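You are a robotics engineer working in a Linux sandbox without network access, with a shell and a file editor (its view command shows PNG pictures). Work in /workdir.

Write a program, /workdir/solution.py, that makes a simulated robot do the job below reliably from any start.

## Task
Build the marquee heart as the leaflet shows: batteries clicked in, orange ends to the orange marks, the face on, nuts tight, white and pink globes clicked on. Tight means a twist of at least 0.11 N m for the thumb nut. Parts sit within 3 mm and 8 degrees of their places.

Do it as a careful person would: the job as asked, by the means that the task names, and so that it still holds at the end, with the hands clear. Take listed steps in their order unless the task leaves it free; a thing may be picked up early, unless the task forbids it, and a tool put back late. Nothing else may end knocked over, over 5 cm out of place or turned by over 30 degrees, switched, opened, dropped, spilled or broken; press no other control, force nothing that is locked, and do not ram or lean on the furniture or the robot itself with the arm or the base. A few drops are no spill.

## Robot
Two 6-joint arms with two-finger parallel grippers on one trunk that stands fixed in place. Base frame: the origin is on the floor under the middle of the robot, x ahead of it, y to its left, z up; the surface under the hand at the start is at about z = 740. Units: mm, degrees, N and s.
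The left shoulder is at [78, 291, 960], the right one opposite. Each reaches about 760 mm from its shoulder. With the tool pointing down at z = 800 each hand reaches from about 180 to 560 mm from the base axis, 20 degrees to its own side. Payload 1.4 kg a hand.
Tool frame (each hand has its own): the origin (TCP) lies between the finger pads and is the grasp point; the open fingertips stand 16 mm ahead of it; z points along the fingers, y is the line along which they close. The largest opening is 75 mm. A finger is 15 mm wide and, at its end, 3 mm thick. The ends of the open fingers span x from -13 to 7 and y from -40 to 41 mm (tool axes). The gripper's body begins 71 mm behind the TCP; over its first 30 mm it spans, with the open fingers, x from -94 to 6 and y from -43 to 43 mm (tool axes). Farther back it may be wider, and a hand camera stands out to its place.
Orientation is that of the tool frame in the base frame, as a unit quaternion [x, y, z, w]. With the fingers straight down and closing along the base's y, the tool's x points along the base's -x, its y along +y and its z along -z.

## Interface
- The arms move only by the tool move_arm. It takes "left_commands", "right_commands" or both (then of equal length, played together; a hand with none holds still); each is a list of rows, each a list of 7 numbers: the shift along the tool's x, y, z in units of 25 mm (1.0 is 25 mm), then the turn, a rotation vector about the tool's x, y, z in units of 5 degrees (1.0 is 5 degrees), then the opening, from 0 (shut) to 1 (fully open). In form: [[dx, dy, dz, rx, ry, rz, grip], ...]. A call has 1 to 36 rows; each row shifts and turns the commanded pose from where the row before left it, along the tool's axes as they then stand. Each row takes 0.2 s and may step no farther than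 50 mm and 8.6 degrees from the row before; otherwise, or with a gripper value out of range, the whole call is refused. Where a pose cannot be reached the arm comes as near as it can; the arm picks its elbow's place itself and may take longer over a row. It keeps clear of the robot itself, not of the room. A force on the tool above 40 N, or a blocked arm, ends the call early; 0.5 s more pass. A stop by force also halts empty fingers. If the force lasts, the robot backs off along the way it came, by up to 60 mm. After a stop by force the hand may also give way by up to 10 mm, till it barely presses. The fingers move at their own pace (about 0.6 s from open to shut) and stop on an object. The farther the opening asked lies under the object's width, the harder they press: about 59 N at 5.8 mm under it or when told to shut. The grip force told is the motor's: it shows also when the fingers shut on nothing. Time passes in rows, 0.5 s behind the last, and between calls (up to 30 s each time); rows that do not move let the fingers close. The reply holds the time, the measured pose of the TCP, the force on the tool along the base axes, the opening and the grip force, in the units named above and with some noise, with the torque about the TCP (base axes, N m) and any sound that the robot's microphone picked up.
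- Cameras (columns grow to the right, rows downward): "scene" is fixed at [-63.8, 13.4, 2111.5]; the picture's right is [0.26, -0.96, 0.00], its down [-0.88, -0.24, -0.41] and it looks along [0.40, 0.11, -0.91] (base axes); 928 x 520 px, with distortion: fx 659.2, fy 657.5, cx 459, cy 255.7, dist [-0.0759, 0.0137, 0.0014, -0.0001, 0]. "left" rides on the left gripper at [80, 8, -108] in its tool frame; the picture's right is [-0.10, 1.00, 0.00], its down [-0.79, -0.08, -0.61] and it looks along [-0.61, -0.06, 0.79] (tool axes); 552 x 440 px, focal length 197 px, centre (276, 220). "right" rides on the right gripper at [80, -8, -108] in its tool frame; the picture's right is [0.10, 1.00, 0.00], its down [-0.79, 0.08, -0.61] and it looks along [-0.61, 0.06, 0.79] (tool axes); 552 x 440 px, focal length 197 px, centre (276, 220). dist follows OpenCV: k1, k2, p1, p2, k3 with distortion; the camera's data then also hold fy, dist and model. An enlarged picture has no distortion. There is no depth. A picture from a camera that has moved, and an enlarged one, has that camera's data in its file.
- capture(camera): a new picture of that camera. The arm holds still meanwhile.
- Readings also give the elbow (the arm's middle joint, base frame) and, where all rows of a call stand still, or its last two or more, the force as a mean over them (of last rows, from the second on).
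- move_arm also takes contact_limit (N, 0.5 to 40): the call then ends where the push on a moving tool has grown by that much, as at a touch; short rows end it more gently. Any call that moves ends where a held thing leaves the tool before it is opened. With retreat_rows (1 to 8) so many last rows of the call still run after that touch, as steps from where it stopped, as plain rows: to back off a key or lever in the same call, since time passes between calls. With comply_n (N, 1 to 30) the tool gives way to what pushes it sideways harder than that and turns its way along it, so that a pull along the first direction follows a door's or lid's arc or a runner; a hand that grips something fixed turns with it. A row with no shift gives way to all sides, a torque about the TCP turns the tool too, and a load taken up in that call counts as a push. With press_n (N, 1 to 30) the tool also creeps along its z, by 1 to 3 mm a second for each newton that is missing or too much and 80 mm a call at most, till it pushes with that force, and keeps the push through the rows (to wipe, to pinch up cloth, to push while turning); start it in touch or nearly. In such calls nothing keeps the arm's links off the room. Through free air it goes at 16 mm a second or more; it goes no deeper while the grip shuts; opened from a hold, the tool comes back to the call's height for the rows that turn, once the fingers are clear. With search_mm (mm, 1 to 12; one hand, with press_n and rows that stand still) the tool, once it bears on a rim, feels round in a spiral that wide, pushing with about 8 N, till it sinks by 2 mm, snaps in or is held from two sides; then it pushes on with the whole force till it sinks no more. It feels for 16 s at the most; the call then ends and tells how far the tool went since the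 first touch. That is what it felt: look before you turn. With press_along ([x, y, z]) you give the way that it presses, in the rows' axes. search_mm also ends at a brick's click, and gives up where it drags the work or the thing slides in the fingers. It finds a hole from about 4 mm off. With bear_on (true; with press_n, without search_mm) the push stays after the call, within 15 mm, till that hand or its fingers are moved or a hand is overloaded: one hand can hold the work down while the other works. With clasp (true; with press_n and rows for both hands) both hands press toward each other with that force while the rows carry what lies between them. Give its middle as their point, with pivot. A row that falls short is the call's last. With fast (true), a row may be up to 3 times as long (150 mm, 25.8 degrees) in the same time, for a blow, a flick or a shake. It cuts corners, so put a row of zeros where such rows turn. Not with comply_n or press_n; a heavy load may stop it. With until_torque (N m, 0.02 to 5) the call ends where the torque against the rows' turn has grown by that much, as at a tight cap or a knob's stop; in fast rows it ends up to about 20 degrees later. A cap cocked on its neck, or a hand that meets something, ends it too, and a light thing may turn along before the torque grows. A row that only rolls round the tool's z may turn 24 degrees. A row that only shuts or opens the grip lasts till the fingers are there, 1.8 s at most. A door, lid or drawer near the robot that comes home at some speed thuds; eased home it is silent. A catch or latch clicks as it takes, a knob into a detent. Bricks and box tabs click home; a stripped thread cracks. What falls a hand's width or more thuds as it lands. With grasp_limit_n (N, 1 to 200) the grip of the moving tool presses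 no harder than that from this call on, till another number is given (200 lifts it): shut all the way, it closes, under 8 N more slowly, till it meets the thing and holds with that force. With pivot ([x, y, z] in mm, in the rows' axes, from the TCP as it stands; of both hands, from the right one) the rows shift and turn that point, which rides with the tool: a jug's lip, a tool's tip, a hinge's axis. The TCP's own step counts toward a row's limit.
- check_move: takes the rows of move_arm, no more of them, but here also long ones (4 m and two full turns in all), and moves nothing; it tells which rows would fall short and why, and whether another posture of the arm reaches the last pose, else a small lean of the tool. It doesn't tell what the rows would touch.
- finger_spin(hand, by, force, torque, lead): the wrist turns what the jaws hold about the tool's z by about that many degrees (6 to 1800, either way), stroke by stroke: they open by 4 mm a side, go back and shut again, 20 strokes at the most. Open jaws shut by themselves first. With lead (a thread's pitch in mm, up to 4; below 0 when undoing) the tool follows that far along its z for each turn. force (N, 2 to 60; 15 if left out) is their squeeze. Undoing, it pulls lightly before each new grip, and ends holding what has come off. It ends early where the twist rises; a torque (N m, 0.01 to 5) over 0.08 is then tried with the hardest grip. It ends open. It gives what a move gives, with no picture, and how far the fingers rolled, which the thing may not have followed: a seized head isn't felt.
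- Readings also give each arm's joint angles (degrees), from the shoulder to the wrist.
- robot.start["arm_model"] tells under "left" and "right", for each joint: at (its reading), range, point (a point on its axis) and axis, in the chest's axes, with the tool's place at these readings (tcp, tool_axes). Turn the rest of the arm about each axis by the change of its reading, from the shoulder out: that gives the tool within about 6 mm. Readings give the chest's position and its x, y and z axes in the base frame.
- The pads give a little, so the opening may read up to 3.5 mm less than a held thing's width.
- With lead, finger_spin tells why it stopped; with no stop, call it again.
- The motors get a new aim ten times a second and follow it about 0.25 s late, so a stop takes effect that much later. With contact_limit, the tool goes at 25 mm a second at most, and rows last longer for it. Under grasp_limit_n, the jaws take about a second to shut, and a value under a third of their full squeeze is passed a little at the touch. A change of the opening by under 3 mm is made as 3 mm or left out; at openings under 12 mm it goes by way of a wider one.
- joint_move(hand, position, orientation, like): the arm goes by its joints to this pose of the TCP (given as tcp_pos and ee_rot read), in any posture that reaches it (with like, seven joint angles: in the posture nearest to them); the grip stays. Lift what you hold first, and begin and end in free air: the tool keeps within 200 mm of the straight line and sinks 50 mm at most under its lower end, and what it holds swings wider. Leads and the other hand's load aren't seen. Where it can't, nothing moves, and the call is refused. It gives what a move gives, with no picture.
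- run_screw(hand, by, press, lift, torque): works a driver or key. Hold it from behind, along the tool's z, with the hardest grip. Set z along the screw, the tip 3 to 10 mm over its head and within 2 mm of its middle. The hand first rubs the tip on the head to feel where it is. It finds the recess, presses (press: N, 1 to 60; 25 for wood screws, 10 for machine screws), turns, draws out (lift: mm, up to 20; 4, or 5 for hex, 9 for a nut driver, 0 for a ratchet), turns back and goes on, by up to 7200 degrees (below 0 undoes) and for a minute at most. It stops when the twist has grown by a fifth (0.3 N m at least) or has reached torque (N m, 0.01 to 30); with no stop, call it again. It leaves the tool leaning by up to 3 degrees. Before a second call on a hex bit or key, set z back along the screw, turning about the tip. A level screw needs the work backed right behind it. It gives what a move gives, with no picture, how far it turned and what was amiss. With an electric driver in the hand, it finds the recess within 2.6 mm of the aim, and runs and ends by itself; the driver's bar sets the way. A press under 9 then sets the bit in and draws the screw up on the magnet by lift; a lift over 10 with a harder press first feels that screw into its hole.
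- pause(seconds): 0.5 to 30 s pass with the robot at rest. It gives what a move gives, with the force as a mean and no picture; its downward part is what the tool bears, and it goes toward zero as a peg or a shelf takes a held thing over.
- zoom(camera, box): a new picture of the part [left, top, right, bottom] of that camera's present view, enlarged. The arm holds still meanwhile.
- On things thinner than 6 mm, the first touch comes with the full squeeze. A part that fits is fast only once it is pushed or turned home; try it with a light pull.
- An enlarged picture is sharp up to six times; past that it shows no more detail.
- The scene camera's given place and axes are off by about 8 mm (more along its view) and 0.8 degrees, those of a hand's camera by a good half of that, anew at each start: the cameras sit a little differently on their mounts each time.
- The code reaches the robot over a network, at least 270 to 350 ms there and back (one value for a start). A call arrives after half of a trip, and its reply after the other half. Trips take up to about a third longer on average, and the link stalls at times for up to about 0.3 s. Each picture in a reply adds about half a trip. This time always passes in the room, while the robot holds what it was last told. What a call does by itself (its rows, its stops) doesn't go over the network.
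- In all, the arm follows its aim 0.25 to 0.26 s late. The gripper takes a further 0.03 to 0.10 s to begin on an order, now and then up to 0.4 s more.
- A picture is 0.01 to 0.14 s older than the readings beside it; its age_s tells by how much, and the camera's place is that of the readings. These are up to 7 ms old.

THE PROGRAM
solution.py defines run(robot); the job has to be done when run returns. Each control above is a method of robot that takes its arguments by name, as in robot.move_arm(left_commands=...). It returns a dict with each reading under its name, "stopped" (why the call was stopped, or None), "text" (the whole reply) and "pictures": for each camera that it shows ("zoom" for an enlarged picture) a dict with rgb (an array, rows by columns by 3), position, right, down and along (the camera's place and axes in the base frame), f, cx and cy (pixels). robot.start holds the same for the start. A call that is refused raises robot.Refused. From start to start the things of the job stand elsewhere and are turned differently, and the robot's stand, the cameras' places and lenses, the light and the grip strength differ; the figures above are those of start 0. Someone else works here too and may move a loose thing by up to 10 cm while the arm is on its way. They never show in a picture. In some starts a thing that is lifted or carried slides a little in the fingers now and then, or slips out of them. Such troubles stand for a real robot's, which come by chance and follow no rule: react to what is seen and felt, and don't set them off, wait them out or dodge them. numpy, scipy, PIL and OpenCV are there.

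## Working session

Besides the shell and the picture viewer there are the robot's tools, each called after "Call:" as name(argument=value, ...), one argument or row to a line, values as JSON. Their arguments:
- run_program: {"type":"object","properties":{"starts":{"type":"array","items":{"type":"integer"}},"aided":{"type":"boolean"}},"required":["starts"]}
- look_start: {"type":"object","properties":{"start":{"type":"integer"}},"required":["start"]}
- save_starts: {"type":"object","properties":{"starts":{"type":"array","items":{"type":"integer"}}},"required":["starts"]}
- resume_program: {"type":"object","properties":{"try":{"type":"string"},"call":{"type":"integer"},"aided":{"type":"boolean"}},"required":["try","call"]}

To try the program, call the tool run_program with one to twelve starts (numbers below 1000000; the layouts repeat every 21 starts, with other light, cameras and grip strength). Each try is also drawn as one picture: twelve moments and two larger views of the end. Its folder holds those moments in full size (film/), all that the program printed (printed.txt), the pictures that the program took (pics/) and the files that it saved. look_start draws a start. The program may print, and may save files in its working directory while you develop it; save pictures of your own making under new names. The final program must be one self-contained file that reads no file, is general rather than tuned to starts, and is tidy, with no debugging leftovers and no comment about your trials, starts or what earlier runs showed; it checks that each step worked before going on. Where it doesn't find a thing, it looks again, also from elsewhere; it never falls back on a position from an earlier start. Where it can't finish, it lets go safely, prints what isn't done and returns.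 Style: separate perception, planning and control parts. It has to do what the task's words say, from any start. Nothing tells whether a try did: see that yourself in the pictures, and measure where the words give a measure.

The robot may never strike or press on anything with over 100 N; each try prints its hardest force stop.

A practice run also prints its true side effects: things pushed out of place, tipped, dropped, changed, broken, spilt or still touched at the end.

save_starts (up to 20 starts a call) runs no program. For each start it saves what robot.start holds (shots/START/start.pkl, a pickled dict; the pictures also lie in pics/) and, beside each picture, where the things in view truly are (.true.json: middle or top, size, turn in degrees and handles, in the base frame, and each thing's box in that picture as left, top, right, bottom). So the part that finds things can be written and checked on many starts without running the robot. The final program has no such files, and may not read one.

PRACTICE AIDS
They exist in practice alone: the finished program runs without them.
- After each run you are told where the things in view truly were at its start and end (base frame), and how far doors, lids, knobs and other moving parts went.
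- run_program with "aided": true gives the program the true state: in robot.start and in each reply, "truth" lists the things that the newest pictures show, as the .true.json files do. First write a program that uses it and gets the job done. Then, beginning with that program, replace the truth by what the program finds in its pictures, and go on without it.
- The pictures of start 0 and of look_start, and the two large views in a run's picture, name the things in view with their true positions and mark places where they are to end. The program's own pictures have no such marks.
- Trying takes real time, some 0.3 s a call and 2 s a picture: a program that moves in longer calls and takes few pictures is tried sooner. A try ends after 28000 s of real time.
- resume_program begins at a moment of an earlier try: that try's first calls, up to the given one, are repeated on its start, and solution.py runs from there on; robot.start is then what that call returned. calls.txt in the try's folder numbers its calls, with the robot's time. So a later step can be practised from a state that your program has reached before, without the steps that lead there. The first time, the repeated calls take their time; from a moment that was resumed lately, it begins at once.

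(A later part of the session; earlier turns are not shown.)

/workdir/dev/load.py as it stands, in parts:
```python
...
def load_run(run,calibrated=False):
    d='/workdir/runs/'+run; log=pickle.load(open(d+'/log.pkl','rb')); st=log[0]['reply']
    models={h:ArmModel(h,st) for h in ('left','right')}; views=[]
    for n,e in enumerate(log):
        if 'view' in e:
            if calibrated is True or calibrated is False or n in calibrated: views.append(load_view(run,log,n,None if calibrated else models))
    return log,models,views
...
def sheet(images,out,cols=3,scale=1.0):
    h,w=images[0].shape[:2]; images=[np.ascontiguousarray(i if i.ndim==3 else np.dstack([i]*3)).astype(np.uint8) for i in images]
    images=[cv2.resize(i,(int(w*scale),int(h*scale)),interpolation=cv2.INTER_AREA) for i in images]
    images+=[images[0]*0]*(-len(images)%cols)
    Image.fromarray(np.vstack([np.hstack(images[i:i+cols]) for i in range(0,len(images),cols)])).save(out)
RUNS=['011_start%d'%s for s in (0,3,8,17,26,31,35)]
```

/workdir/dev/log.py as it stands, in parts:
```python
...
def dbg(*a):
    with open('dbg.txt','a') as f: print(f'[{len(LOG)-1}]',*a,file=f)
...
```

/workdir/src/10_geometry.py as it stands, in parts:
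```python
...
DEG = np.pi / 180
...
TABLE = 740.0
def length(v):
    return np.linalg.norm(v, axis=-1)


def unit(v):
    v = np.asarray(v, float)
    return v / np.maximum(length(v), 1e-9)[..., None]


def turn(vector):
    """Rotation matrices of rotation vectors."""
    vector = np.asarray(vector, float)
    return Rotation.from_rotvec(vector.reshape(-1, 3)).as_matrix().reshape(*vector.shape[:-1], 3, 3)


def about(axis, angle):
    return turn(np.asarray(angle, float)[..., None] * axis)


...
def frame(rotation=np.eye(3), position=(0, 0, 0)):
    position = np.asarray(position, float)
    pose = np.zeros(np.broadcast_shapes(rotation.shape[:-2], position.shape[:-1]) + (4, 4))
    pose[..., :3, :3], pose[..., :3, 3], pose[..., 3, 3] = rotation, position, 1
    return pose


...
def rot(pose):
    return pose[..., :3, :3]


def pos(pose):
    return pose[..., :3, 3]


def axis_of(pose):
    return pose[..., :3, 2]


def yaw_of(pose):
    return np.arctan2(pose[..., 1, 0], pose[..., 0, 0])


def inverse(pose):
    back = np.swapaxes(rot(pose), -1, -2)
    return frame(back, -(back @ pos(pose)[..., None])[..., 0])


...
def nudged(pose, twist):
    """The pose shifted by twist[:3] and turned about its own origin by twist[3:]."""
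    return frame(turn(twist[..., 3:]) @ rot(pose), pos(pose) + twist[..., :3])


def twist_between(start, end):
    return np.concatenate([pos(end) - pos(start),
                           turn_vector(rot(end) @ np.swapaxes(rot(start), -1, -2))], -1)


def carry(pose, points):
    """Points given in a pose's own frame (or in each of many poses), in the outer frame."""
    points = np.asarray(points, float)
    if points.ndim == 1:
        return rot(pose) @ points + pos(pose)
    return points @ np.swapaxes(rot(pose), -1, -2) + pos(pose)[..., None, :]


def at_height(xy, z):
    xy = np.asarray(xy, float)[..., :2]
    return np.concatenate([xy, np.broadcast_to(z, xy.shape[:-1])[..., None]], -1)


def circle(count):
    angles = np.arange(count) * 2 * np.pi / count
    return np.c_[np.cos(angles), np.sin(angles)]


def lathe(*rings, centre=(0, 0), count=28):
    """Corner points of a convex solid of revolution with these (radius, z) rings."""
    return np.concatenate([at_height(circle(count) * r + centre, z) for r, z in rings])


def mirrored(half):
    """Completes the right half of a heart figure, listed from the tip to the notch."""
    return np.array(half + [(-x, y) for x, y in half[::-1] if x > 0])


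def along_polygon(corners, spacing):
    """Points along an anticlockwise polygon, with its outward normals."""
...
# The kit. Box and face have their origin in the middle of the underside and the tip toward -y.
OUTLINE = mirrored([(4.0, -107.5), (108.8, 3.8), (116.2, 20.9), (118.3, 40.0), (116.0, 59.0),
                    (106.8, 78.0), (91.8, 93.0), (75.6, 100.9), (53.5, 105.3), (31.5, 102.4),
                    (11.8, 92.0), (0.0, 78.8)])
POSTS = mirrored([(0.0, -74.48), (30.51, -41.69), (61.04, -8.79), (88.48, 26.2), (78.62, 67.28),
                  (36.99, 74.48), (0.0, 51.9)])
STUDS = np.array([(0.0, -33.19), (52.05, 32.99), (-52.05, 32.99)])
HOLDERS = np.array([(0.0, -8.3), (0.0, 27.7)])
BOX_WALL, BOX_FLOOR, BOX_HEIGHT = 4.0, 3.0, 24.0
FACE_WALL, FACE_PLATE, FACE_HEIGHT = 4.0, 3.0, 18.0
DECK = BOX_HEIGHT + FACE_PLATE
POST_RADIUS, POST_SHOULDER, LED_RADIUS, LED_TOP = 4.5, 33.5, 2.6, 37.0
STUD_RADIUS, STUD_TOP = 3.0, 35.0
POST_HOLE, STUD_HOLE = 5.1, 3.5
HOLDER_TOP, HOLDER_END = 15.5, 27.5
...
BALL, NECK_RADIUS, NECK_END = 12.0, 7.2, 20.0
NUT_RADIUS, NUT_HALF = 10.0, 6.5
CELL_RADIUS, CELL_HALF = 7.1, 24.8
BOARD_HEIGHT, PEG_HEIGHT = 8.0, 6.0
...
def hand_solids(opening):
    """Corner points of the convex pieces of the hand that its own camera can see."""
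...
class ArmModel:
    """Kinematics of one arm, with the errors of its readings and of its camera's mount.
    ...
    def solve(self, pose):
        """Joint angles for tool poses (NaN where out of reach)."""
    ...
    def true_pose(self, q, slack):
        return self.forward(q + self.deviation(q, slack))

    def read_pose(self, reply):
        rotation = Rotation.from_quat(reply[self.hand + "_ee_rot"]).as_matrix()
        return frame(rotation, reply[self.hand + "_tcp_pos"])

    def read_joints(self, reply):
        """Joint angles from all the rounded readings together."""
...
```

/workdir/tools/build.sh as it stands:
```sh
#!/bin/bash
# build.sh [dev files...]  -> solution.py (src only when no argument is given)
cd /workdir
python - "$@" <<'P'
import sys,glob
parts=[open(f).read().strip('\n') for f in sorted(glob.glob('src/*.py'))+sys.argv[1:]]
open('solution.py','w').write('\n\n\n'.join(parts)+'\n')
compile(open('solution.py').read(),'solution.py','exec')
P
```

```bash
cd /workdir; cat > /tmp/a.py <<'E'
exec(open('/workdir/dev/load.py').read())
rows=[]
for r in RUNS:
  log=pickle.load(open(f'runs/{r}/log.pkl','rb')); st=log[0]['reply']
  for h in ('left','right'):
    m=ArmModel(h,st); cmd=m.read_pose(st)
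    for n,e in enumerate(log):
      if h+'_commands' in e['args']:
        for row in e['args'][h+'_commands']: cmd=cmd@frame(turn(np.array(row[3:6])*5*DEG),np.array(row[:3])*25)
        Q=m.solve(cmd)/DEG; q=m.read_joints(e['reply'])/DEG
        if Q[3]>79.5 or abs(Q-q).max()>1.3: rows.append((Q[3],f"{r[9:]} {h} {n} q{q.round(0)} lag{(Q-q).round(1)} F{e['reply'][h+'_ft_force']}"))
for _,s in sorted(rows)[-22:]: print(s)
print(st['arm_model']['right']['range'])
E
python /tmp/a.py
```

```text
31 right 45 q[32. 29. 74. 79.  7. 32.] lag[ 0.1  0.3 -0.2  0.1  0.1  0.1] F[1.7, 0.7, 0.2]
0 right 54 q[33. 29. 74. 79.  7. 32.] lag[ 0.2  0.6 -0.5  0.2  0.1  0.1] F[-1.6, -1.1, 0.7]
35 left 17 q[-18.  22.  85.  80.  -2. -18.] lag[-0.2 -0.2 -0.   0.  -0.  -0. ] F[-1.5, 0.2, -2.0]
26 right 71 q[ 75.  57.  59.  80. -45. -99.] lag[ 0.1 -0.3  0.1 -0.3 -0.4 -0.4] F[-0.3, -0.6, 0.0]
26 left 26 q[-53.  62.  46.  80.  22.  35.] lag[ 0.2 -0.   1.1 -0.5 -0.2 -0.1] F[3.0, -4.2, 1.0]
31 left 17 q[-18.  22.  85.  80.  -3. -18.] lag[-0.1 -0.1 -0.  -0.1  0.1 -0. ] F[1.3, -0.6, 0.5]
8 left 20 q[-23.  50.  52.  80. -24. -82.] lag[ 0.   0.4 -0.  -0.2 -0.2  0. ] F[-4.9, 2.2, -2.1]
35 left 2 q[19. 22. 85. 80.  2. 19.] lag[ 0.1  0.1  0.1 -0.1  0.1  0. ] F[-1.8, -1.1, -0.4]
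31 left 22 q[-30.  63.  35.  80. -24.  75.] lag[ 0.   0.4 -0.4  0.2 -0.1 -0. ] F[-1.9, 0.9, -0.1]
3 left 24 q[-13.  57.  49.  80. -23.  48.] lag[ 0.1 -0.2 -0.2 -0.1 -0.4  0.3] F[-3.6, 0.9, -0.4]
31 left 2 q[19. 22. 85. 79.  3. 19.] lag[ 0.1  0.2 -0.6  0.4  0.1  0.2] F[-0.9, -0.4, -0.7]
26 right 50 q[23. 43. 49. 80.  4. 38.] lag[-0.3  0.3 -0.3  0.1  0.3 -0.1] F[-6.9, -2.9, -2.9]
3 right 52 q[23. 43. 49. 80.  5. 38.] lag[-0.   0.1  0.  -0.1 -0.   0.1] F[-0.1, 0.0, -0.2]
0 right 57 q[23. 43. 49. 80.  5. 38.] lag[ 0.  -0.1  0.1 -0.1  0.1  0.2] F[-4.6, -1.4, -2.6]
26 right 65 q[26. 53. 46. 79. 24. 85.] lag[ 0.1  0.7 -1.4  2.5  0.1  0. ] F[-6.2, -2.5, -2.7]
0 left 39 q[  49.   54.   57.   82.  -34. -112.] lag[-0.1  0.  -0.1 -0.  -0.1 -0.1] F[0.3, -0.1, 0.7]
26 right 69 q[ 43.  59.  42.  80.  12. -92.] lag[-0.2  0.6 -0.4  1.9  0.2 -0.2] F[-5.7, -4.6, -2.3]
0 left 38 q[  49.   54.   57.   82.  -34. -112.] lag[ 0.   0.7 -0.6  0.1 -0.3 -0.4] F[-4.8, -6.3, -0.5]
31 right 77 q[ 36.  63.  36.  82. -12.  97.] lag[ 0.2 -0.4 -0.3  0.1  0.   0.2] F[-2.3, -2.5, -1.8]
35 right 51 q[25. 46. 44. 82.  5. 25.] lag[-0.1  0.  -0.5  0.3  0.   0. ] F[-2.6, -1.1, -1.9]
17 right 48 q[25. 46. 43. 83.  4. 25.] lag[ 0.   0.4 -0.2 -0.   0.1  0.2] F[-5.6, -2.4, -2.3]
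31 right 48 q[25. 46. 43. 83.  5. 25.] lag[-0.1  0.5 -0.3  0.2 -0.  -0. ] F[-3.6, -0.9, -0.9]
[[-148.0, 173.0], [-88.0, 118.0], [0.0, 0.0], [2.0, 175.0], [-88.0, 88.0], [2.0, 178.0], [-118.0, 118.0]]
```

```bash
cd /workdir
cat > src/20_perception.py <<'E'
# ======================================================================================
# Perception
# ======================================================================================

PICTURE = np.array([552, 440])

# Weights of red, green and blue in which a thing is brighter than what lies round it.
REDNESS, WARMTH, LIGHT = np.array([1.0, -1.0, 0.0]), np.array([1.0, 0.0, -1.0]), np.array([0.2, 0.4, 0.4])
PINKNESS, BRASS = np.array([0.5, -1.4, 0.9]), np.array([0.1, 1.1, -1.2])
WHITE_ON_RED, WHITE_ON_WOOD = np.array([-0.5, 1.0, 0.0]), np.array([-0.7, 0.0, 1.0])


class View:
    """A hand camera's picture, with the state of the arm that took it."""

    def __init__(self, picture, model, q, slack, opening):
        self.model, self.q, self.slack, self.opening = model, q, slack, opening
        self.f, self.centre = picture["f"], np.array([picture["cx"], picture["cy"]]) - 0.5
        self.rgb = np.asarray(picture["rgb"], np.uint8)
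        colours = self.rgb[::6, ::6].reshape(-1, 3).astype(float)
        grey = colours[(colours.min(1) > 85) & (np.ptp(colours, axis=1) < 0.2 * colours.max(1))]
        self.grey = np.median(grey, 0) if len(grey) > 300 else np.full(3, 160.0)
        self.smooth = cv2.GaussianBlur(self.rgb, (0, 0), 0.8)
        self.place()

    def place(self):
        """Works out where the picture was taken, by the arm's model as it now stands."""
        self.tool = self.model.true_pose(self.q, self.slack)
        self.camera = self.tool @ self.model.mount
        self.eye = pos(self.camera)

    def depth(self, points):
        return np.maximum((points - self.eye) @ axis_of(self.camera), 1)

    def project(self, points):
        seen = (points - self.eye) @ rot(self.camera)
        return seen[..., :2] / np.maximum(seen[..., 2:], 1) * self.f + self.centre

    def rays(self, pixels):
        return at_height((pixels - self.centre) / self.f, 1) @ rot(self.camera).T

    def on_level(self, pixels, z):
        rays = self.rays(pixels)
        return self.eye + rays * ((z - self.eye[2]) / np.minimum(rays[..., 2], -1e-3))[..., None]

    def colours(self, pixels):
        """The colours at these pixels (a grid of them), with the table's grey as 1."""
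        return cv2.remap(self.smooth.astype(np.float32), pixels.astype(np.float32), None, cv2.INTER_LINEAR,
                         borderMode=cv2.BORDER_REPLICATE) / self.grey.astype(np.float32)

    def cover(self, solids=()):
        """For each pixel, the depth of the nearest of these solids; 0 on the hand and the border."""
        depths = np.full(PICTURE[::-1], 1e4, np.float32)
        layers = sorted(((self.depth(solid.mean(0)), solid) for solid in solids), key=lambda layer: -layer[0])
        for depth, solid in layers + [(0, carry(self.tool, part)) for part in hand_solids(self.opening)]:
            hull = cv2.convexHull(np.round(np.clip(self.project(solid), -2e4, 2e4)).astype(np.int32))
            cv2.fillConvexPoly(depths, hull, float(depth))
            if not depth:
                cv2.polylines(depths, [hull], True, 0, 3 + round(self.f / 90))
        return cv2.rectangle(depths, (0, 0), PICTURE - 1, 0, 5)


def lookup(image, pixels):
    columns, rows = np.moveaxis(np.round(np.clip(pixels, 0, PICTURE - 1)).astype(int), -1, 0)
    return image[rows, columns]


@dataclass
class Shape:
    """What a thing looks like: convex solids and upright walls, each with its colour weights."""
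    solids: list  # (corners, weights or None if its outline isn't used)
    walls: list = field(default_factory=list)  # (points, normals, z if seen, z if turned away, weights)

    def edges(self, view, pose, others):
        """Points on the outlines in view, with their normals in the picture and their colour weights."""
        solids = [carry(pose, corners) for corners, _ in self.solids]
        parts = []
        for corners, (_, weights) in zip(solids, self.solids):
            if weights is not None:
                parts.append((*silhouette(view, corners), weights, -14))
        eye = carry(inverse(pose), view.eye)[:2]
        for points, normals, z_seen, z_away, weights in self.walls:
            points = at_height(points, np.where(np.sum((eye - points) * normals, 1) > 0, z_seen, z_away))
            ahead = points + at_height(normals[:, ::-1] * (1, -1), 0)
            points, ahead = carry(pose, points), carry(pose, ahead)
            parts.append((points, view.project(ahead) - view.project(points), weights, 14))
        counts = [len(part[0]) for part in parts]
        points, tangents = (np.concatenate([part[i] for part in parts]) for i in (0, 1))
        weights, nearer = (np.repeat([part[i] for part in parts], counts, 0) for i in (2, 3))
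        normals = unit(tangents[:, ::-1] * (1, -1))
        cover = view.cover([*solids, *others])
        clear = lookup(cover, view.project(points) + 3 * normals) > np.maximum(view.depth(points) - nearer, 0)
        return points[clear], normals[clear], weights[clear]


def silhouette(view, corners):
    """Points round a convex solid's outline, with its tangents in the picture."""
    pixels = np.clip(view.project(corners), -2e4, 2e4)
    order = cv2.convexHull(pixels.astype(np.float32), returnPoints=False)[:, 0]
    order = np.r_[order, order[0]]
    sides = np.diff(pixels[order], axis=0)
    gone = np.r_[0, np.cumsum(length(sides))]
    marks = np.linspace(0, gone[-1], int(np.clip(gone[-1] / 4, 6, 60)), endpoint=False)
    points = np.stack([np.interp(marks, gone, corners[order, i]) for i in range(3)], 1)
    return points, sides[np.clip(np.searchsorted(gone, marks) - 1, 0, None)]


def find_edges(view, points, normals, weights, reach):
    """How many pixels out along each normal the picture's edge lies, and its contrast."""
    steps = np.maximum(reach * view.f / view.depth(points), 3.0) / 14
    offsets = steps[:, None] * np.arange(-18, 19)
    colours = view.colours(view.project(points)[:, None] + offsets[..., None] * normals[:, None])
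    profile = np.sum(colours * weights[:, None], -1)
    gap = int(np.clip(round(1.2 / np.median(steps)), 1, 3))
    fall = ndimage.gaussian_filter1d(np.roll(profile, gap, 1) - np.roll(profile, -gap, 1), gap / 3, axis=1)
    best = 5 + np.argmax((fall * np.exp(-(np.arange(-18, 19) / 18) ** 2))[:, 5:-5], 1)
    before, peak, after = (fall[np.arange(len(best)), best + i] for i in (-1, 0, 1))
    fine = np.clip((after - before) / np.maximum(2 * (2 * peak - before - after), 1e-6), -1, 1)
    return (best - 18 + fine) * steps, peak


@dataclass
class Sighting:
    """A pose fitted to one picture."""
    view: View
    camera: np.ndarray  # where the camera was taken to be
    pose: np.ndarray
    weight: np.ndarray  # inverse covariance of a twist of the pose, from the picture alone
    count: int  # edge points that should show
    share: float  # of those, how many do


def fit(view, shape, guess, spread, others=(), reaches=(4, 2, 1), start=None):
    """Fits a shape's edges to a picture. spread is how far off the guess may be, as a twist."""
    prior = np.diag(1 / np.r_[spread, 0.25] ** 2)
    pose = guess if start is None else start
    for reach in reaches:
        points, normals, weights = shape.edges(view, pose, others)
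        if len(points) < 8:
            return Sighting(view, view.camera, guess, np.zeros((6, 6)), len(points), 0.0)
        offsets, contrast = find_edges(view, points, normals, weights, reach)
        scale = view.f / view.depth(points)
        lean = np.sum(normals * (view.project(points) - view.centre), 1) / view.f
        push = np.c_[normals, -lean] @ rot(view.camera).T * scale[:, None]
        slopes = np.c_[push, np.cross(points - pos(pose), push), np.ones(len(push))]
        trust = np.clip((contrast - 0.015) / 0.05, 0, 1)
        step = np.zeros(7)
        for tolerance in np.geomspace(reach, reach / 4, 5):
            tolerance = np.maximum(tolerance * scale, 1.0)
            belief = trust / (1 + ((offsets - slopes @ step) / tolerance) ** 2) ** 2 / tolerance ** 2
            weight = slopes.T @ (belief[:, None] * slopes)
            pull = prior @ np.r_[twist_between(pose, guess), 0]
            step = np.linalg.solve(weight + prior, slopes.T @ (belief * offsets) + pull)
        pose = nudged(pose, step[:6])
    share = np.mean(trust * (np.abs(offsets - slopes @ step) < np.maximum(0.45 * scale, 1.2)))
    weight = weight[:6, :6] - np.outer(weight[:6, 6], weight[6, :6]) / (weight[6, 6] + prior[6, 6])
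    return Sighting(view, view.camera, pose, weight, len(points), share)


def inset(corners, by):
    """A polygon with its sides moved inward."""
    sides = unit(np.roll(corners, -1, 0) - corners)[:, ::-1] * (1, -1)
    before = np.roll(sides, 1, 0)
    return corners - by * (sides + before) / (1 + np.sum(sides * before, 1))[:, None]


def rim_solids(wall, low, high):
    ring = np.stack([OUTLINE, inset(OUTLINE, wall)], 1)
    pieces = np.concatenate([ring, np.roll(ring, -1, 0)], 1)
    return [(np.r_[at_height(piece, low), at_height(piece, high)], None) for piece in pieces]


def post_solids(foot, weights):
    stem = ((POST_RADIUS, foot), (POST_RADIUS, POST_SHOULDER), (POST_TIP_RADIUS, POST_TOP))
    return [(lathe(*stem, centre=post), weights) for post in POSTS]


def hole_walls(centres, radius, z_seen, z_away, weights):
    return [(centre + radius * circle(16), -circle(16), z_seen, z_away, weights) for centre in centres]


def make_shapes():
    outer, outward = along_polygon(OUTLINE, 4)
    inner, inward = along_polygon(inset(OUTLINE, BOX_WALL)[::-1], 4)
    leds = [lathe((LED_RADIUS, POST_TOP), (LED_RADIUS, LED_TOP), centre=post) for post in POSTS]
    studs = [lathe((STUD_RADIUS, DECK), (STUD_RADIUS, STUD_TOP), centre=stud) for stud in STUDS]
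    spacers = [lathe((6, BOX_FLOOR), (6, BOX_HEIGHT), centre=stud) for stud in STUDS]
    holders = [at_height(holder, 0) + list(product((-29, 29), (-10.5, 10.5), (BOX_FLOOR, HOLDER_TOP)))
               for holder in HOLDERS]
    ball = lathe(*(BALL * circle(40)[np.arange(-10, 11)]), count=40)
    neck = lathe((NECK_RADIUS, -NECK_END), (NECK_RADIUS, -9))
    return {
        "box": Shape(rim_solids(BOX_WALL, 0, BOX_HEIGHT) + post_solids(BOX_FLOOR, WHITE_ON_WOOD)
                     + [(solid, None) for solid in leds + studs + spacers + holders],
                     [(outer, outward, BOX_HEIGHT, BOX_HEIGHT, WARMTH + 0.15 * LIGHT),
                      (inner, inward, BOX_HEIGHT, BOX_HEIGHT, 0.5 * WARMTH + 0.5 * LIGHT)]),
        "face": Shape(rim_solids(FACE_WALL, 0, FACE_HEIGHT),
                      [(outer, outward, 0, FACE_HEIGHT, REDNESS)]
                      + hole_walls(POSTS, POST_HOLE, 0, FACE_PLATE, REDNESS)
                      + hole_walls(STUDS, STUD_HOLE, 0, FACE_PLATE, REDNESS)),
        "heart": Shape(rim_solids(FACE_WALL, BOX_HEIGHT, BOX_HEIGHT + FACE_HEIGHT)
                       + post_solids(DECK, WHITE_ON_RED) + [(led, WHITE_ON_RED) for led in leds]
                       + [(stud, -REDNESS) for stud in studs],
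                       [(outer, outward, BOX_HEIGHT, BOX_HEIGHT + FACE_HEIGHT, REDNESS)]),
        "white globe": Shape([(ball, LIGHT), (neck, LIGHT)]),
        "pink globe": Shape([(ball, PINKNESS), (neck, PINKNESS)]),
        "nut": Shape([(lathe((NUT_RADIUS, -NUT_HALF), (NUT_RADIUS, NUT_HALF), count=40), BRASS)],
                     hole_walls([(0, 0)], NUT_BORE, NUT_HALF, NUT_HALF, np.array([0.6, 0.4, 0]))),
        "battery": Shape([(lathe((CELL_RADIUS, -CELL_HALF), (CELL_RADIUS, CELL_BAND)), -WARMTH),
                          (lathe((CELL_RADIUS, CELL_BAND), (CELL_RADIUS, CELL_HALF)), WARMTH)]),
    }


SHAPES = make_shapes()
E
python - <<'E'
s=open('src/10_geometry.py').read()
s=s.replace("POST_RADIUS, POST_SHOULDER, LED_RADIUS, LED_TOP = 4.5, 33.5, 2.6, 37.0","POST_RADIUS, POST_SHOULDER, POST_TIP_RADIUS, POST_TOP = 4.5, 33.5, 3.2, 35.0\nLED_RADIUS, LED_TOP = 2.6, 37.0")
s=s.replace("NUT_RADIUS, NUT_HALF = 10.0, 6.5","NUT_RADIUS, NUT_HALF, NUT_BORE = 10.0, 6.0, 3.0").replace("CELL_RADIUS, CELL_HALF = 7.1, 24.8","CELL_RADIUS, CELL_HALF, CELL_BAND = 7.1, 24.8, 9.0")
open('src/10_geometry.py','w').write(s)
E
cat >> dev/load.py <<'E'
def draw(v,items,others=()):
    im=np.ascontiguousarray(v.rgb.copy())
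    for kind,pose in items:
        p,n,w=SHAPES[kind].edges(v,pose,others)
        for u in v.project(p): cv2.circle(im,tuple(np.round(u*8).astype(int)),8,(0,255,0),-1,cv2.LINE_AA,3)
    return im
def true_heart(log,name):
    t=[t for t in log[0]['reply']['truth'] if name in t['name']][0]
    return frame(about(Z,t['yaw']*DEG),at_height(t['centre'],TABLE))
E
cat > /tmp/a.py <<'E'
exec(open('/workdir/dev/load.py').read())
ims=[]
for r in RUNS:
    log,M,V=load_run(r); out=[]
    for v in V:
        if v.tag in('box','face'):
            g=true_heart(log,v.tag); t=time.time()
            s=fit(v,SHAPES[v.tag],g,np.r_[[20]*3,[4*DEG]*3],reaches=(25,18,12,8,5,3,2,1)); out.append(round(s.share,2))
            if r==RUNS[1]: ims.append(draw(v,[(v.tag,s.pose)]))
    print(r,np.array(out),round(time.time()-t,2))
sheet(ims[2:11],'/tmp/m1.png',3,0.8)
E
python /tmp/a.py
```

```text
011_start0 [0.15 0.71 0.7  0.83 0.76 0.05 0.81 0.17 0.9  0.87 0.19 0.83 0.61 0.73 0.8  0.83 0.78 0.8  0.71] 0.04
011_start3 [0.83 0.65 0.74 0.72 0.76 0.77 0.69 0.84 0.88 0.82 0.87 0.77 0.69 0.79 0.71 0.73 0.7  0.66 0.74] 0.05
011_start8 [0.83 0.66 0.78 0.82 0.77 0.79 0.69 0.75 0.93 0.81 0.89] 0.03
011_start17 [0.79 0.72 0.72 0.83 0.74 0.7  0.86 0.88 0.91 0.83 0.89 0.69 0.82 0.8  0.81 0.6  0.71 0.79 0.66] 0.05
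011_start26 [0.81 0.76 0.74 0.8  0.73 0.79 0.76 0.83 0.89 0.9  0.88 0.81 0.1  0.18 0.16 0.6  0.11 0.21 0.15] 0.04
011_start31 [0.78 0.72 0.67 0.72 0.26 0.82 0.74 0.77 0.87 0.82 0.17 0.8  0.66 0.8  0.19 0.63 0.71 0.7  0.78] 0.04
011_start35 [0.81 0.74 0.73 0.67 0.64 0.71 0.81 0.8  0.84 0.86 0.88 0.8  0.73 0.73 0.76 0.62 0.63 0.69 0.71] 0.05
```

```bash
cd /workdir; cat runs/011_start0/dbg.txt | head -4
```

```text
[19] left box 502 [0.5 0.5 0.  0.5 0.5 0.  0.  0.5]
[35] left face 717 [0.5 0.5 0.5]
[71] right box 48 [0.5 1.  0.  1.  0.5 1.  0.  1. ]
[87] Traceback (most recent call last):
```

View /tmp/m1.png

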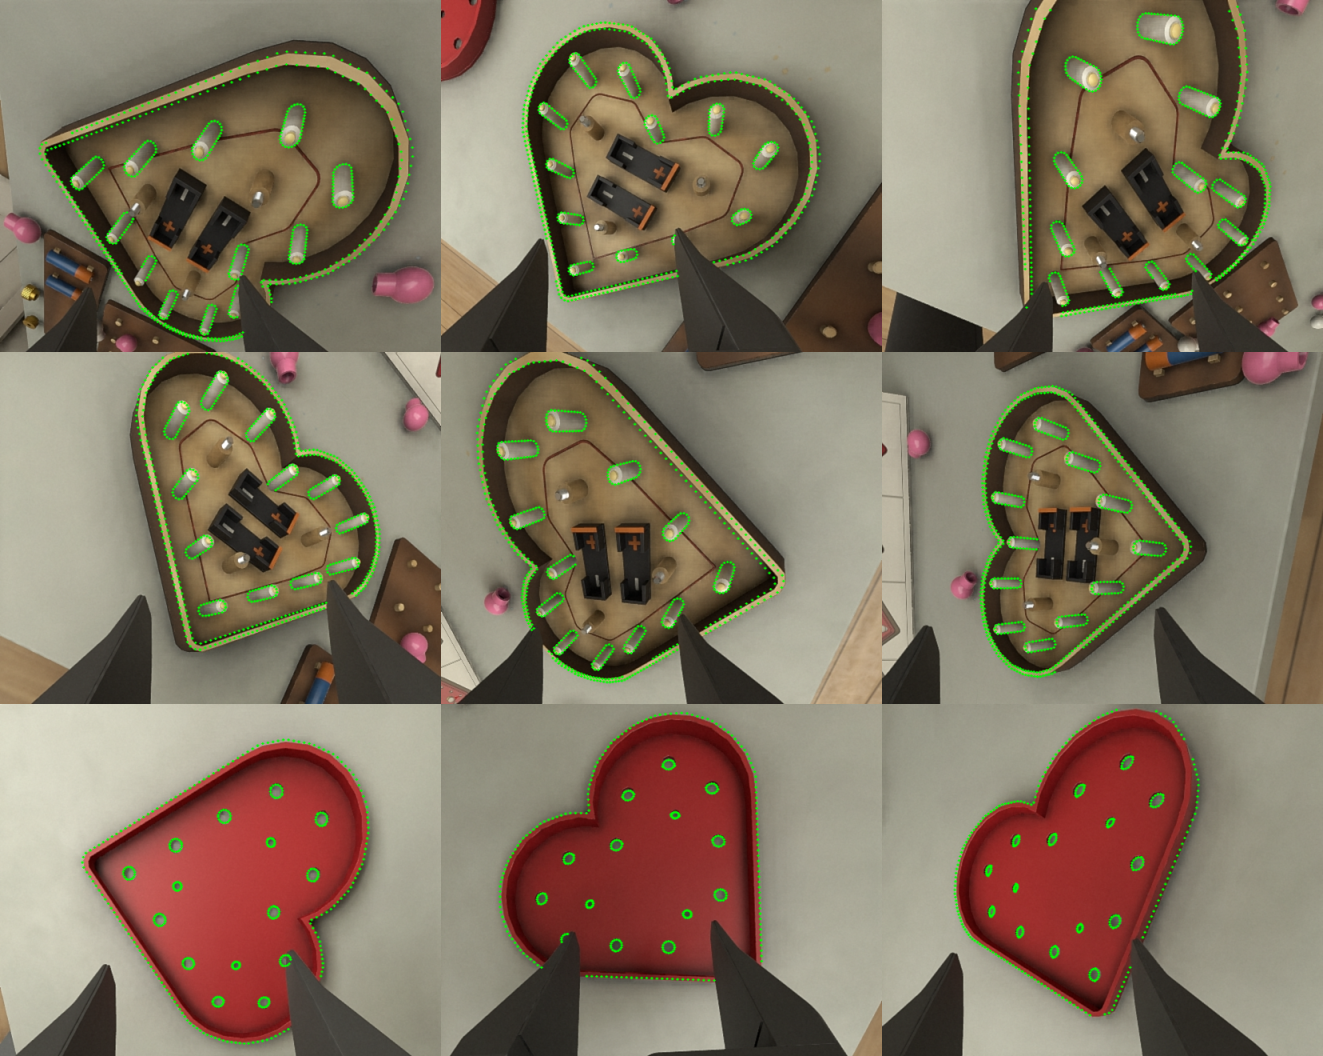

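```bash
cd /workdir; cat >> src/20_perception.py <<'E'


def spread_of(across, up, tilt, yaw):
    """How far off a pose may be, from mm and degrees."""
    return np.array([across, across, up, tilt * DEG, tilt * DEG, yaw * DEG])


def from_above(view, points):
    """The picture's colours at a grid of points, and which of the points are in view."""
    pixels = view.project(points)
    return view.colours(pixels), lookup(view.cover(), pixels) > 0


def find_heart(view, kind, centre, radius):
    """The best match of the box, the face or the two together, within a radius of a point."""
    cell = 3.0
    ticks = np.arange(-radius - 150, radius + 150, cell)
    grid = np.stack(np.meshgrid(ticks, ticks), -1) + centre[:2]
    colours, seen = from_above(view, at_height(grid, TABLE + {"face": 10, "box": 16, "heart": 34}[kind]))
    red, green, blue = np.moveaxis(colours, -1, 0)
    alike = (blue < 0.8 * red) & (green > 0.72 * red) if kind == "box" else green + blue < 0.95 * red
    evidence = (seen * (2.0 * alike - 1)).astype(np.float32)
    matches = []
    for yaw in np.arange(0, 360, 8) * DEG:
        inside = np.zeros((101, 101), np.float32)
        cv2.fillPoly(inside, [np.round(OUTLINE @ about(Z, yaw)[:2, :2].T / cell + 50).astype(np.int32)], 1)
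        template = 3 * inside - 2 * cv2.dilate(inside, np.ones((9, 9)))
        _, score, _, corner = cv2.minMaxLoc(cv2.matchTemplate(evidence, template, cv2.TM_CCORR))
        matches.append((score, yaw, tuple(grid[corner[1] + 50, corner[0] + 50])))
    sightings = [fit(view, SHAPES[kind], frame(about(Z, yaw), at_height(place, TABLE)),
                     spread_of(20, 20, 4, 10), reaches=(16, 12, 8, 5, 3, 2, 1))
                 for _, yaw, place in sorted(matches)[-5:]]
    return max(sightings, key=lambda sighting: sighting.share * sighting.count)


def calibrate(models, landmarks):
    """Fits the arms' errors to lists of sightings, each list of one thing that lay flat on the table.

    Returns the poses of those things.
    """
    size = len(ArmModel.SPREAD)
    floor = np.diag(spread_of(0.3, 0.3, 0.1, 0.1) ** 2)
    groups = []
    for model in models:
        seen = [(i, s) for i, sightings in enumerate(landmarks) for s in sightings if s.view.model is model]
        columns = [(i, s.view.q, s.view.slack, s.camera, s.pose,
                    np.linalg.inv(np.linalg.cholesky(np.linalg.inv(s.weight) + floor))) for i, s in seen]
        groups.append([np.array(column) for column in zip(*columns)])

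    def adopt(values):
        for i, model in enumerate(models):
            model.errors = values[i * size:(i + 1) * size] * model.SPREAD
        places = values[len(models) * size:].reshape(-1, 3)
        return frame(about(Z, places[:, 2] * DEG), at_height(places, TABLE))

    def misses(values):
        poses = adopt(values)
        parts = [values[:len(models) * size]]
        for model, (index, q, slack, camera, pose, scale) in zip(models, groups):
            expected = camera @ inverse(model.true_pose(q, slack) @ model.mount) @ poses[index]
            miss = (scale @ twist_between(pose, expected)[..., None])[..., 0]
            parts.append((miss / (1 + (length(miss)[:, None] / 5) ** 2) ** 0.25).ravel())
        return np.concatenate(parts)

    first = [model.errors / model.SPREAD for model in models]
    first += [np.r_[pos(seen[-1].pose)[:2], yaw_of(seen[-1].pose) / DEG] for seen in landmarks]
    return adopt(least_squares(misses, np.concatenate(first), max_nfev=25, ftol=1e-4).x)
E
cat >> dev/load.py <<'E'
def calib_run(r):
    log,M,V=load_run(r); S={'box':[],'face':[]}; raw=[]
    for v in V:
        if v.tag in('box','face'):
            s=find_heart(v,v.tag,pos(true_heart(log,v.tag)),120); raw.append(round(s.share,2))
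            if s.share>0.5: S[v.tag].append(s)
    P=calibrate(list(M.values()),list(S.values()))
    for v in V: v.place()
    S={k:[fit(v,SHAPES[k],p,spread_of(3,3,1,1)) for v in V if v.tag==k] for k,p in zip(S,P)}
    P=calibrate(list(M.values()),list(S.values()))
    for v in V: v.place()
    return log,M,V,S,P,raw
E
cat > /tmp/a.py <<'E'
exec(open('/workdir/dev/load.py').read())
for r in RUNS:
    t=time.time()
    try: log,M,V,S,P,raw=calib_run(r)
    except ValueError as e: print(r,e); continue
    print(r,min(raw),round(time.time()-t,1),'box err',twist_between(true_heart(log,'box'),P[0])[:2])
    for h,m in M.items():
        E=np.array([twist_between(p,s.view.camera@inverse(s.camera)@s.pose) for p,ss in zip(P,S.values()) for s in ss if s.view.model is m])
        print('  ',h[0],m.errors[:10]/DEG,m.errors[10:13],m.errors[13:16]/DEG,m.errors[18].round(1),'res',E[:,:3].std(0),E[:,3:].std(0)/DEG)
E
python /tmp/a.py
```

```text
011_start0 0.1 6.3 box err [ 16.24 -25.83]
   l [-2.72 -0.56 -0.53 -5.36  0.01 -0.77  0.02 -0.06 -0.21 -1.01] [-3.78  7.51  6.51] [ 0.36 -0.53 -0.11] 1.9 res [0.76 0.55 0.69] [0.36 0.36 0.09]
   r [-3.1  -0.18 -0.04  1.49  0.96 -4.18 -0.06 -0.05 -0.13  0.34] [ 0.16  0.35 -0.35] [-0.43 -0.51 -0.21] -0.3 res [0.3  0.31 0.5 ] [0.22 0.17 0.05]
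011_start3 0.23 6.5 box err [0.77 1.57]
   l [ 0.65 -0.   -0.43  0.77 -0.67  0.37 -0.09  0.01 -0.02 -0.43] [-2.17  3.14 -3.  ] [ 0.23  0.06 -0.01] -2.0 res [0.69 0.42 1.08] [0.41 0.82 0.13]
   r [-0.83 -0.19  0.11  0.85  1.07  3.86 -0.05 -0.02  0.09  0.33] [ 3.58 -0.06  7.64] [0.33 0.68 0.19] 0.9 res [0.41 0.48 1.27] [0.09 0.71 0.17]
011_start8 not enough values to unpack (expected 6, got 0)
011_start17 0.6 6.4 box err [-6.6   2.57]
   l [ 0.96 -0.51  0.19  0.67 -1.24 -2.33 -0.04  0.02 -0.28 -0.12] [ 4.44  0.62 -1.31] [ 0.01  0.02 -0.12] -0.4 res [0.34 0.31 1.06] [0.44 0.71 0.07]
   r [-0.19 -0.57  0.9   0.46  0.4   2.21 -0.05 -0.06 -0.23  0.02] [-6.6  -2.85  2.13] [0.45 0.37 0.14] -1.1 res [0.4  0.53 0.5 ] [0.22 0.18 0.09]
011_start26 0.33 6.7 box err [-2.68 -9.6 ]
   l [-1.3  -0.83  1.37 -1.14  0.28  1.52  0.01 -0.23  0.28 -0.9 ] [ 3.29 -0.48 -9.74] [-0.34  0.83  0.08] 1.2 res [0.67 0.46 1.66] [0.31 0.79 0.22]
   r [-3.11  0.   -0.45  4.96  0.34  2.22 -0.06  0.09  0.07  0.28] [-5.21  2.54  7.45] [0.27 0.2  0.09] -3.4 res [0.82 0.4  0.98] [0.41 0.79 0.25]
011_start31 0.63 6.2 box err [-2.97 -4.1 ]
   l [-0.76 -0.71  0.61 -0.49  1.44 -2.03 -0.01 -0.08  0.09  0.32] [-10.93  -9.28   4.83] [-0.12  0.03 -0.02] 2.6 res [0.42 0.54 1.37] [0.29 0.81 0.09]
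   r [-1.83 -0.77  0.36  3.49  0.77  3.52 -0.04 -0.04  0.06 -0.47] [1.15 0.5  1.81] [-0.19  0.13  0.17] -3.6 res [0.39 0.61 1.16] [0.42 0.47 0.32]
011_start35 0.62 6.3 box err [2.98 2.99]
   l [ 0.39 -0.3   0.29 -0.25  1.32 -1.68 -0.06 -0.01 -0.18 -1.08] [-6.68 -1.64 -1.49] [-0.26 -0.03 -0.07] -0.2 res [0.63 0.48 1.11] [0.54 0.75 0.17]
   r [ 0.51  0.15 -0.73 -0.39 -1.17 -0.49 -0.08  0.03  0.01  0.08] [-8.54  0.04  9.79] [ 0.05  0.09 -0.02] -1.1 res [0.49 0.36 1.18] [0.19 0.64 0.19]
```

```bash
cd /workdir; cat > /tmp/a.py <<'E'
exec(open('/workdir/dev/load.py').read())
ALL=[]
for r in RUNS:
    if r.endswith('t8'): continue
    log,M,V,S,P,raw=calib_run(r)
    ALL+=[(k,s) for k in S for s in S[k] if s.share>0.55]
pickle.dump(ALL,open('/tmp/all.pkl','wb'))
K=9; im=np.full((230*K//2*1+0,1,3),255,np.uint8); ims=[]
for kind in ('box','face'):
  im=np.full((130*K,130*K,3),255,np.uint8)
  sh=SHAPES[kind]; only=Shape(sh.solids,[] if kind=='box' else sh.walls[1:])
  for k,s in ALL:
    if k!=kind: continue
    v=s.view; pose=fit(v,only,s.pose,spread_of(3,3,2,1),reaches=(2,1,1)).pose
    for poly,w in zip((OUTLINE,inset(OUTLINE,4)[::-1]),sh.walls[:2 if kind=='box' else 1]):
        p,n,c=Shape([],[(*along_polygon(poly,1.3+np.random.rand()),*w[2:])]).edges(v,pose,())
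        o,con=find_edges(v,p,n,c,2.0); u=v.project(p)+o[:,None]*n
        I=inverse(pose); z=carry(I,p)[:,2]; e=carry(I,v.eye); ry=v.rays(u)@rot(I).T; q=e+ry*((z-e[2])/ry[:,2])[:,None]
        g=(con>0.06)&(v.f/v.depth(p)>1.5)&(z>1)
        for x,y,_ in q[g]:
            if y<-70: y+=70
            elif y<-20: continue
            cv2.circle(im,(int(abs(x)*K+5*K),int((110-y-(y<-0)*(abs(x)<60)*20)*K)),0,(255,0,0) if x>0 else (0,0,255),-1)
  for x,y in OUTLINE: cv2.circle(im,(int(abs(x)*K+5*K),int((110-(y+90 if y<-70 else y))*K)),3,(0,160,0),-1)
  ims.append(im)
sheet(ims,'/tmp/m1.png',2,0.7)
E
python /tmp/a.py
```

```text
(no output)
```

View /tmp/m1.png

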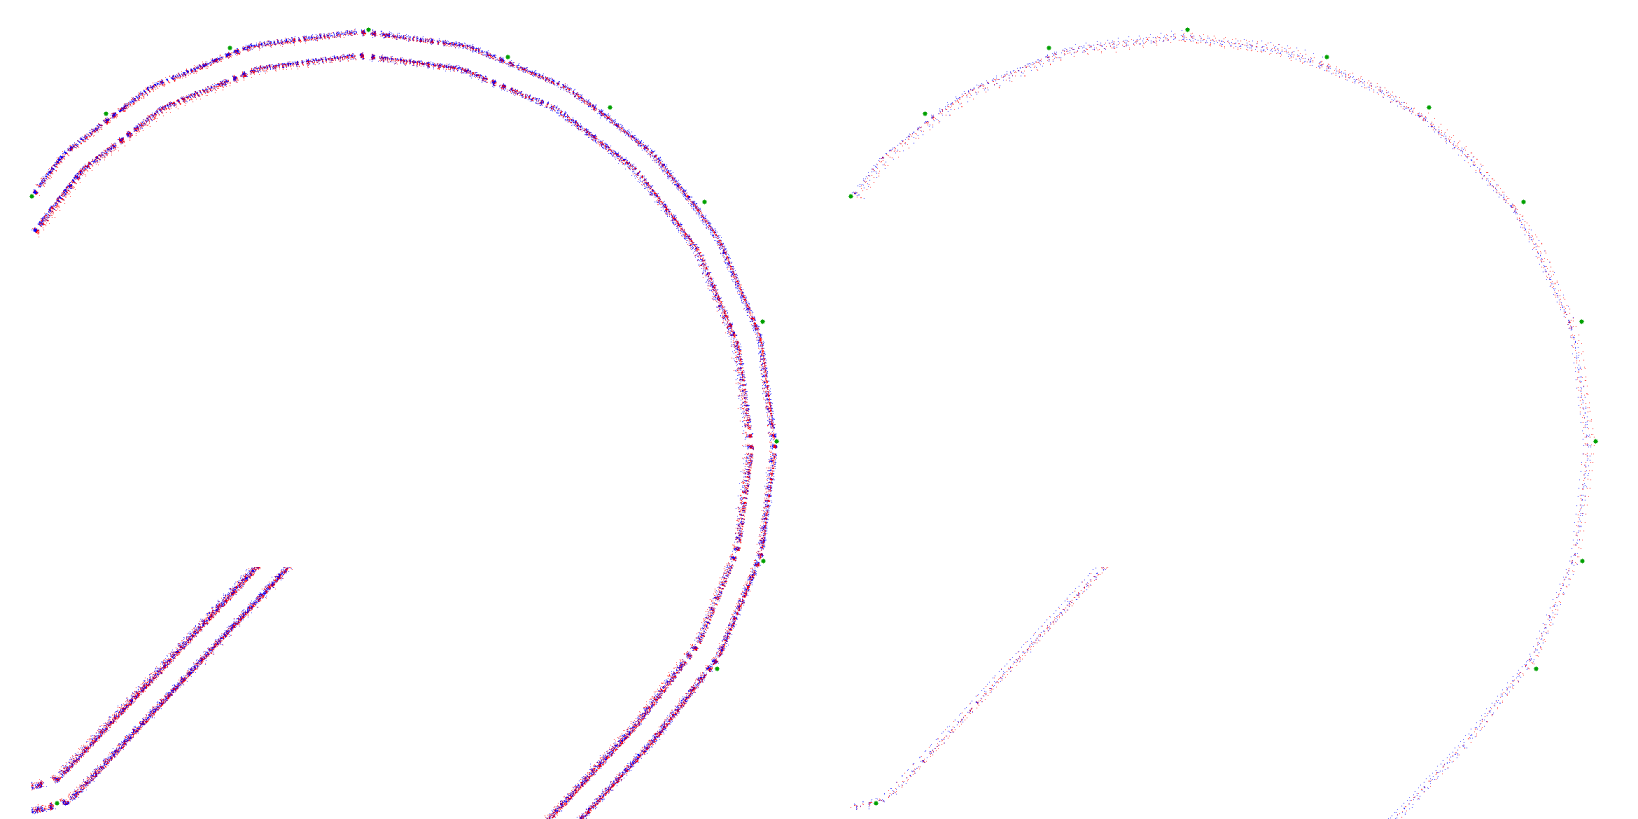

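```bash
cd /workdir; python - <<'E'
s=open('src/10_geometry.py').read()
a=s.index("OUTLINE = mirrored"); b=s.index("POSTS = mirrored")
s=s[:a]+"LOBE = (52.3, 39.3) + 65.6 * circle(24)[np.arange(-3, 10)]\nOUTLINE = mirrored([(0.0, -108.7), (5.5, -107.4), *LOBE, (0.0, 78.9)])\n"+s[b:]
open('src/10_geometry.py','w').write(s)
E
cat > dev/geo.py <<'E'
exec(open('/workdir/dev/load.py').read())
ALL=[(k,s) for k,s in pickle.load(open('/tmp/all.pkl','rb')) if s.view.f/s.view.depth(pos(s.pose))>1.2]
names='cx cy r tipy tcx tcy notch wall prad psh ptr ptop pfoot hole shole fplate fh fgrow p0y p1x p1y p2x p2y p3x p3y p4x p4y p5x p5y p6y s0y s1x s1y bh'.split()
th0=np.r_[52.3,39.3,65.6,-108.7,5.5,-107.4,78.9,4,4.5,33.5,3.2,35,3,5.1,3.5,3,18,0,POSTS[0,1],POSTS[1:6].ravel(),POSTS[6,1],STUDS[0,1],STUDS[1],24]
def geo(th):
    g=dict(zip(names,th)); g['out']=mirrored([(0,g['tipy']),(g['tcx'],g['tcy']),*((g['cx'],g['cy'])+g['r']*circle(24)[np.arange(-3,10)]),(0,g['notch'])])
    g['in']=inset(g['out'],g['wall']); g['posts']=mirrored([(0,g['p0y']),*th[19:29].reshape(5,2),(0,g['p6y'])]); g['studs']=np.array([(0,g['s0y']),(g['s1x'],g['s1y']),(-g['s1x'],g['s1y'])]); return g
def pdist(q,poly):
    a=poly; d=np.roll(poly,-1,0)-a; t=np.clip(np.sum((q[:,None]-a)*d,-1)/np.sum(d*d,-1),0,1); k=length(q[:,None]-a-t[...,None]*d).argmin(1)
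    n=unit(d[:,::-1]*(1,-1)); return np.sum((q-a[k])*n[k],1)
def collect(kind,v,pose):
    sh=SHAPES[kind]; D=[]
    for i,w in enumerate(sh.walls):
        p,n,c=Shape([(s,None) for s,_ in sh.solids],[w]).edges(v,pose,())
        if not len(p): continue
        o,con=find_edges(v,p,n,c,1.2); g=con>0.06; z=carry(inverse(pose),p)[:,2]
        D+=[(i,zz>1,r) for zz,r in zip(z[g],v.rays(v.project(p)+o[:,None]*n)[g])]
    W=[np.array(c) for c in zip(*D)]; Pn=None
    if kind=='box':
        p,n,c=Shape(sh.solids).edges(v,pose,()); o,con=find_edges(v,p,n,c,1.2); g=con>0.06
        Pn=(length(carry(inverse(pose),p)[:,None,:2]-POSTS).argmin(1)[g],(v.project(p)+o[:,None]*n)[g],n[g])
    return W,Pn
def resid(kind,v,pose,data,g):
    (i,top,ry),Pn=data; I=inverse(pose); e=carry(I,v.eye); ry=ry@rot(I).T
    z=np.full(len(i),g['bh']) if kind=='box' else top*np.where(i==0,g['fh'],g['fplate'])
    q=(e+ry*((z-e[2])/ry[:,2])[:,None])[:,:2]; r=np.zeros(len(i))
    r[i==0]=pdist(q[i==0],g['out'])-(g['fgrow'] if kind=='face' else 0)
    if kind=='box':
        r[i==1]=pdist(q[i==1],g['in']); k,u,n=Pn
        L=lathe((g['prad'],g['pfoot']),(g['prad'],g['psh']),(g['ptr'],g['ptop']),count=48)
        U=v.project(carry(pose,L[None]+at_height(g['posts'],0)[:,None]))
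        r=np.r_[r,(np.sum(u*n,1)-np.einsum('nkc,nc->nk',U[k],n).max(1))*v.depth(pos(pose))/v.f]
    else:
        c=np.r_[g['posts'],g['studs']]; h=i>0; r[h]=length(q[h]-c[i[h]-1])-np.where(i[h]<=12,g['hole'],g['shole'])
    return r
poses=[fit(s.view,SHAPES[k],s.pose,spread_of(3,3,2,1),reaches=(2,1,1)).pose for k,s in ALL]
data=[collect(k,s.view,p) for (k,s),p in zip(ALL,poses)]; th=th0.copy(); print(len(ALL))
for it in range(4):
    G=[geo(th)]+[geo(th+0.02*e) for e in np.eye(len(th))]; H=np.eye(len(th))*0.1; b=H@(th0-th); keep=[]; rs=[]
    for vec,val in (({'cx':1,'r':1},118.0),({'bh':1},24.0)):
        a=np.array([vec.get(n,0) for n in names]); H+=1e8*np.outer(a,a); b+=1e8*a*(val-a@th)
    for (k,s),p,d in zip(ALL,poses,data):
        r=resid(k,s.view,p,d,G[0]); A=np.array([(resid(k,s.view,p,d,g)-r)/0.02 for g in G[1:]]).T
        st=np.r_[[.02]*3,[2e-4]*3]; B=np.array([(resid(k,s.view,nudged(p,e*st),d,G[0])-r) for e in np.eye(6)]).T/st
        w=1/(1+(r/0.3)**2)**2/0.04*(abs(A).max(1)<5)*(abs(B[:,:3]).max(1)<5); Bi=np.linalg.solve(B.T@(w[:,None]*B),B.T*w)
        A2=A-B@(Bi@A); r2=r-B@(Bi@r); H+=A2.T@(w[:,None]*A2); b-=A2.T@(w*r2); keep.append((Bi@A,Bi@r)); rs.append(np.median(abs(r)))
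    dt=np.linalg.solve(H,b); th+=dt; poses=[nudged(p,-(c+a@dt)) for p,(a,c) in zip(poses,keep)]; print(it,np.mean(rs))
print({n:round(float(t),2) for n,t in zip(names,th)})
E
time python dev/geo.py
```

```text
114
0 0.22648492005416196
1 0.11801630145693358
2 0.09827003050035266
3 0.09388376288465922
{'cx': 52.06, 'cy': 39.11, 'r': 65.94, 'tipy': -109.21, 'tcx': 6.85, 'tcy': -106.46, 'notch': 78.75, 'wall': 3.8, 'prad': 4.53, 'psh': 34.04, 'ptr': 2.45, 'ptop': 36.47, 'pfoot': 2.49, 'hole': 5.43, 'shole': 3.56, 'fplate': 1.46, 'fh': 15.31, 'fgrow': 0.14, 'p0y': -74.32, 'p1x': 30.45, 'p1y': -41.54, 'p2x': 60.92, 'p2y': -8.72, 'p3x': 88.37, 'p3y': 26.21, 'p4x': 78.54, 'p4y': 67.23, 'p5x': 36.98, 'p5y': 74.45, 'p6y': 51.88, 's0y': -32.99, 's1x': 52.08, 's1y': 33.09, 'bh': 24.0}
real	0m21.665s
user	0m21.240s
sys	0m0.388s
```

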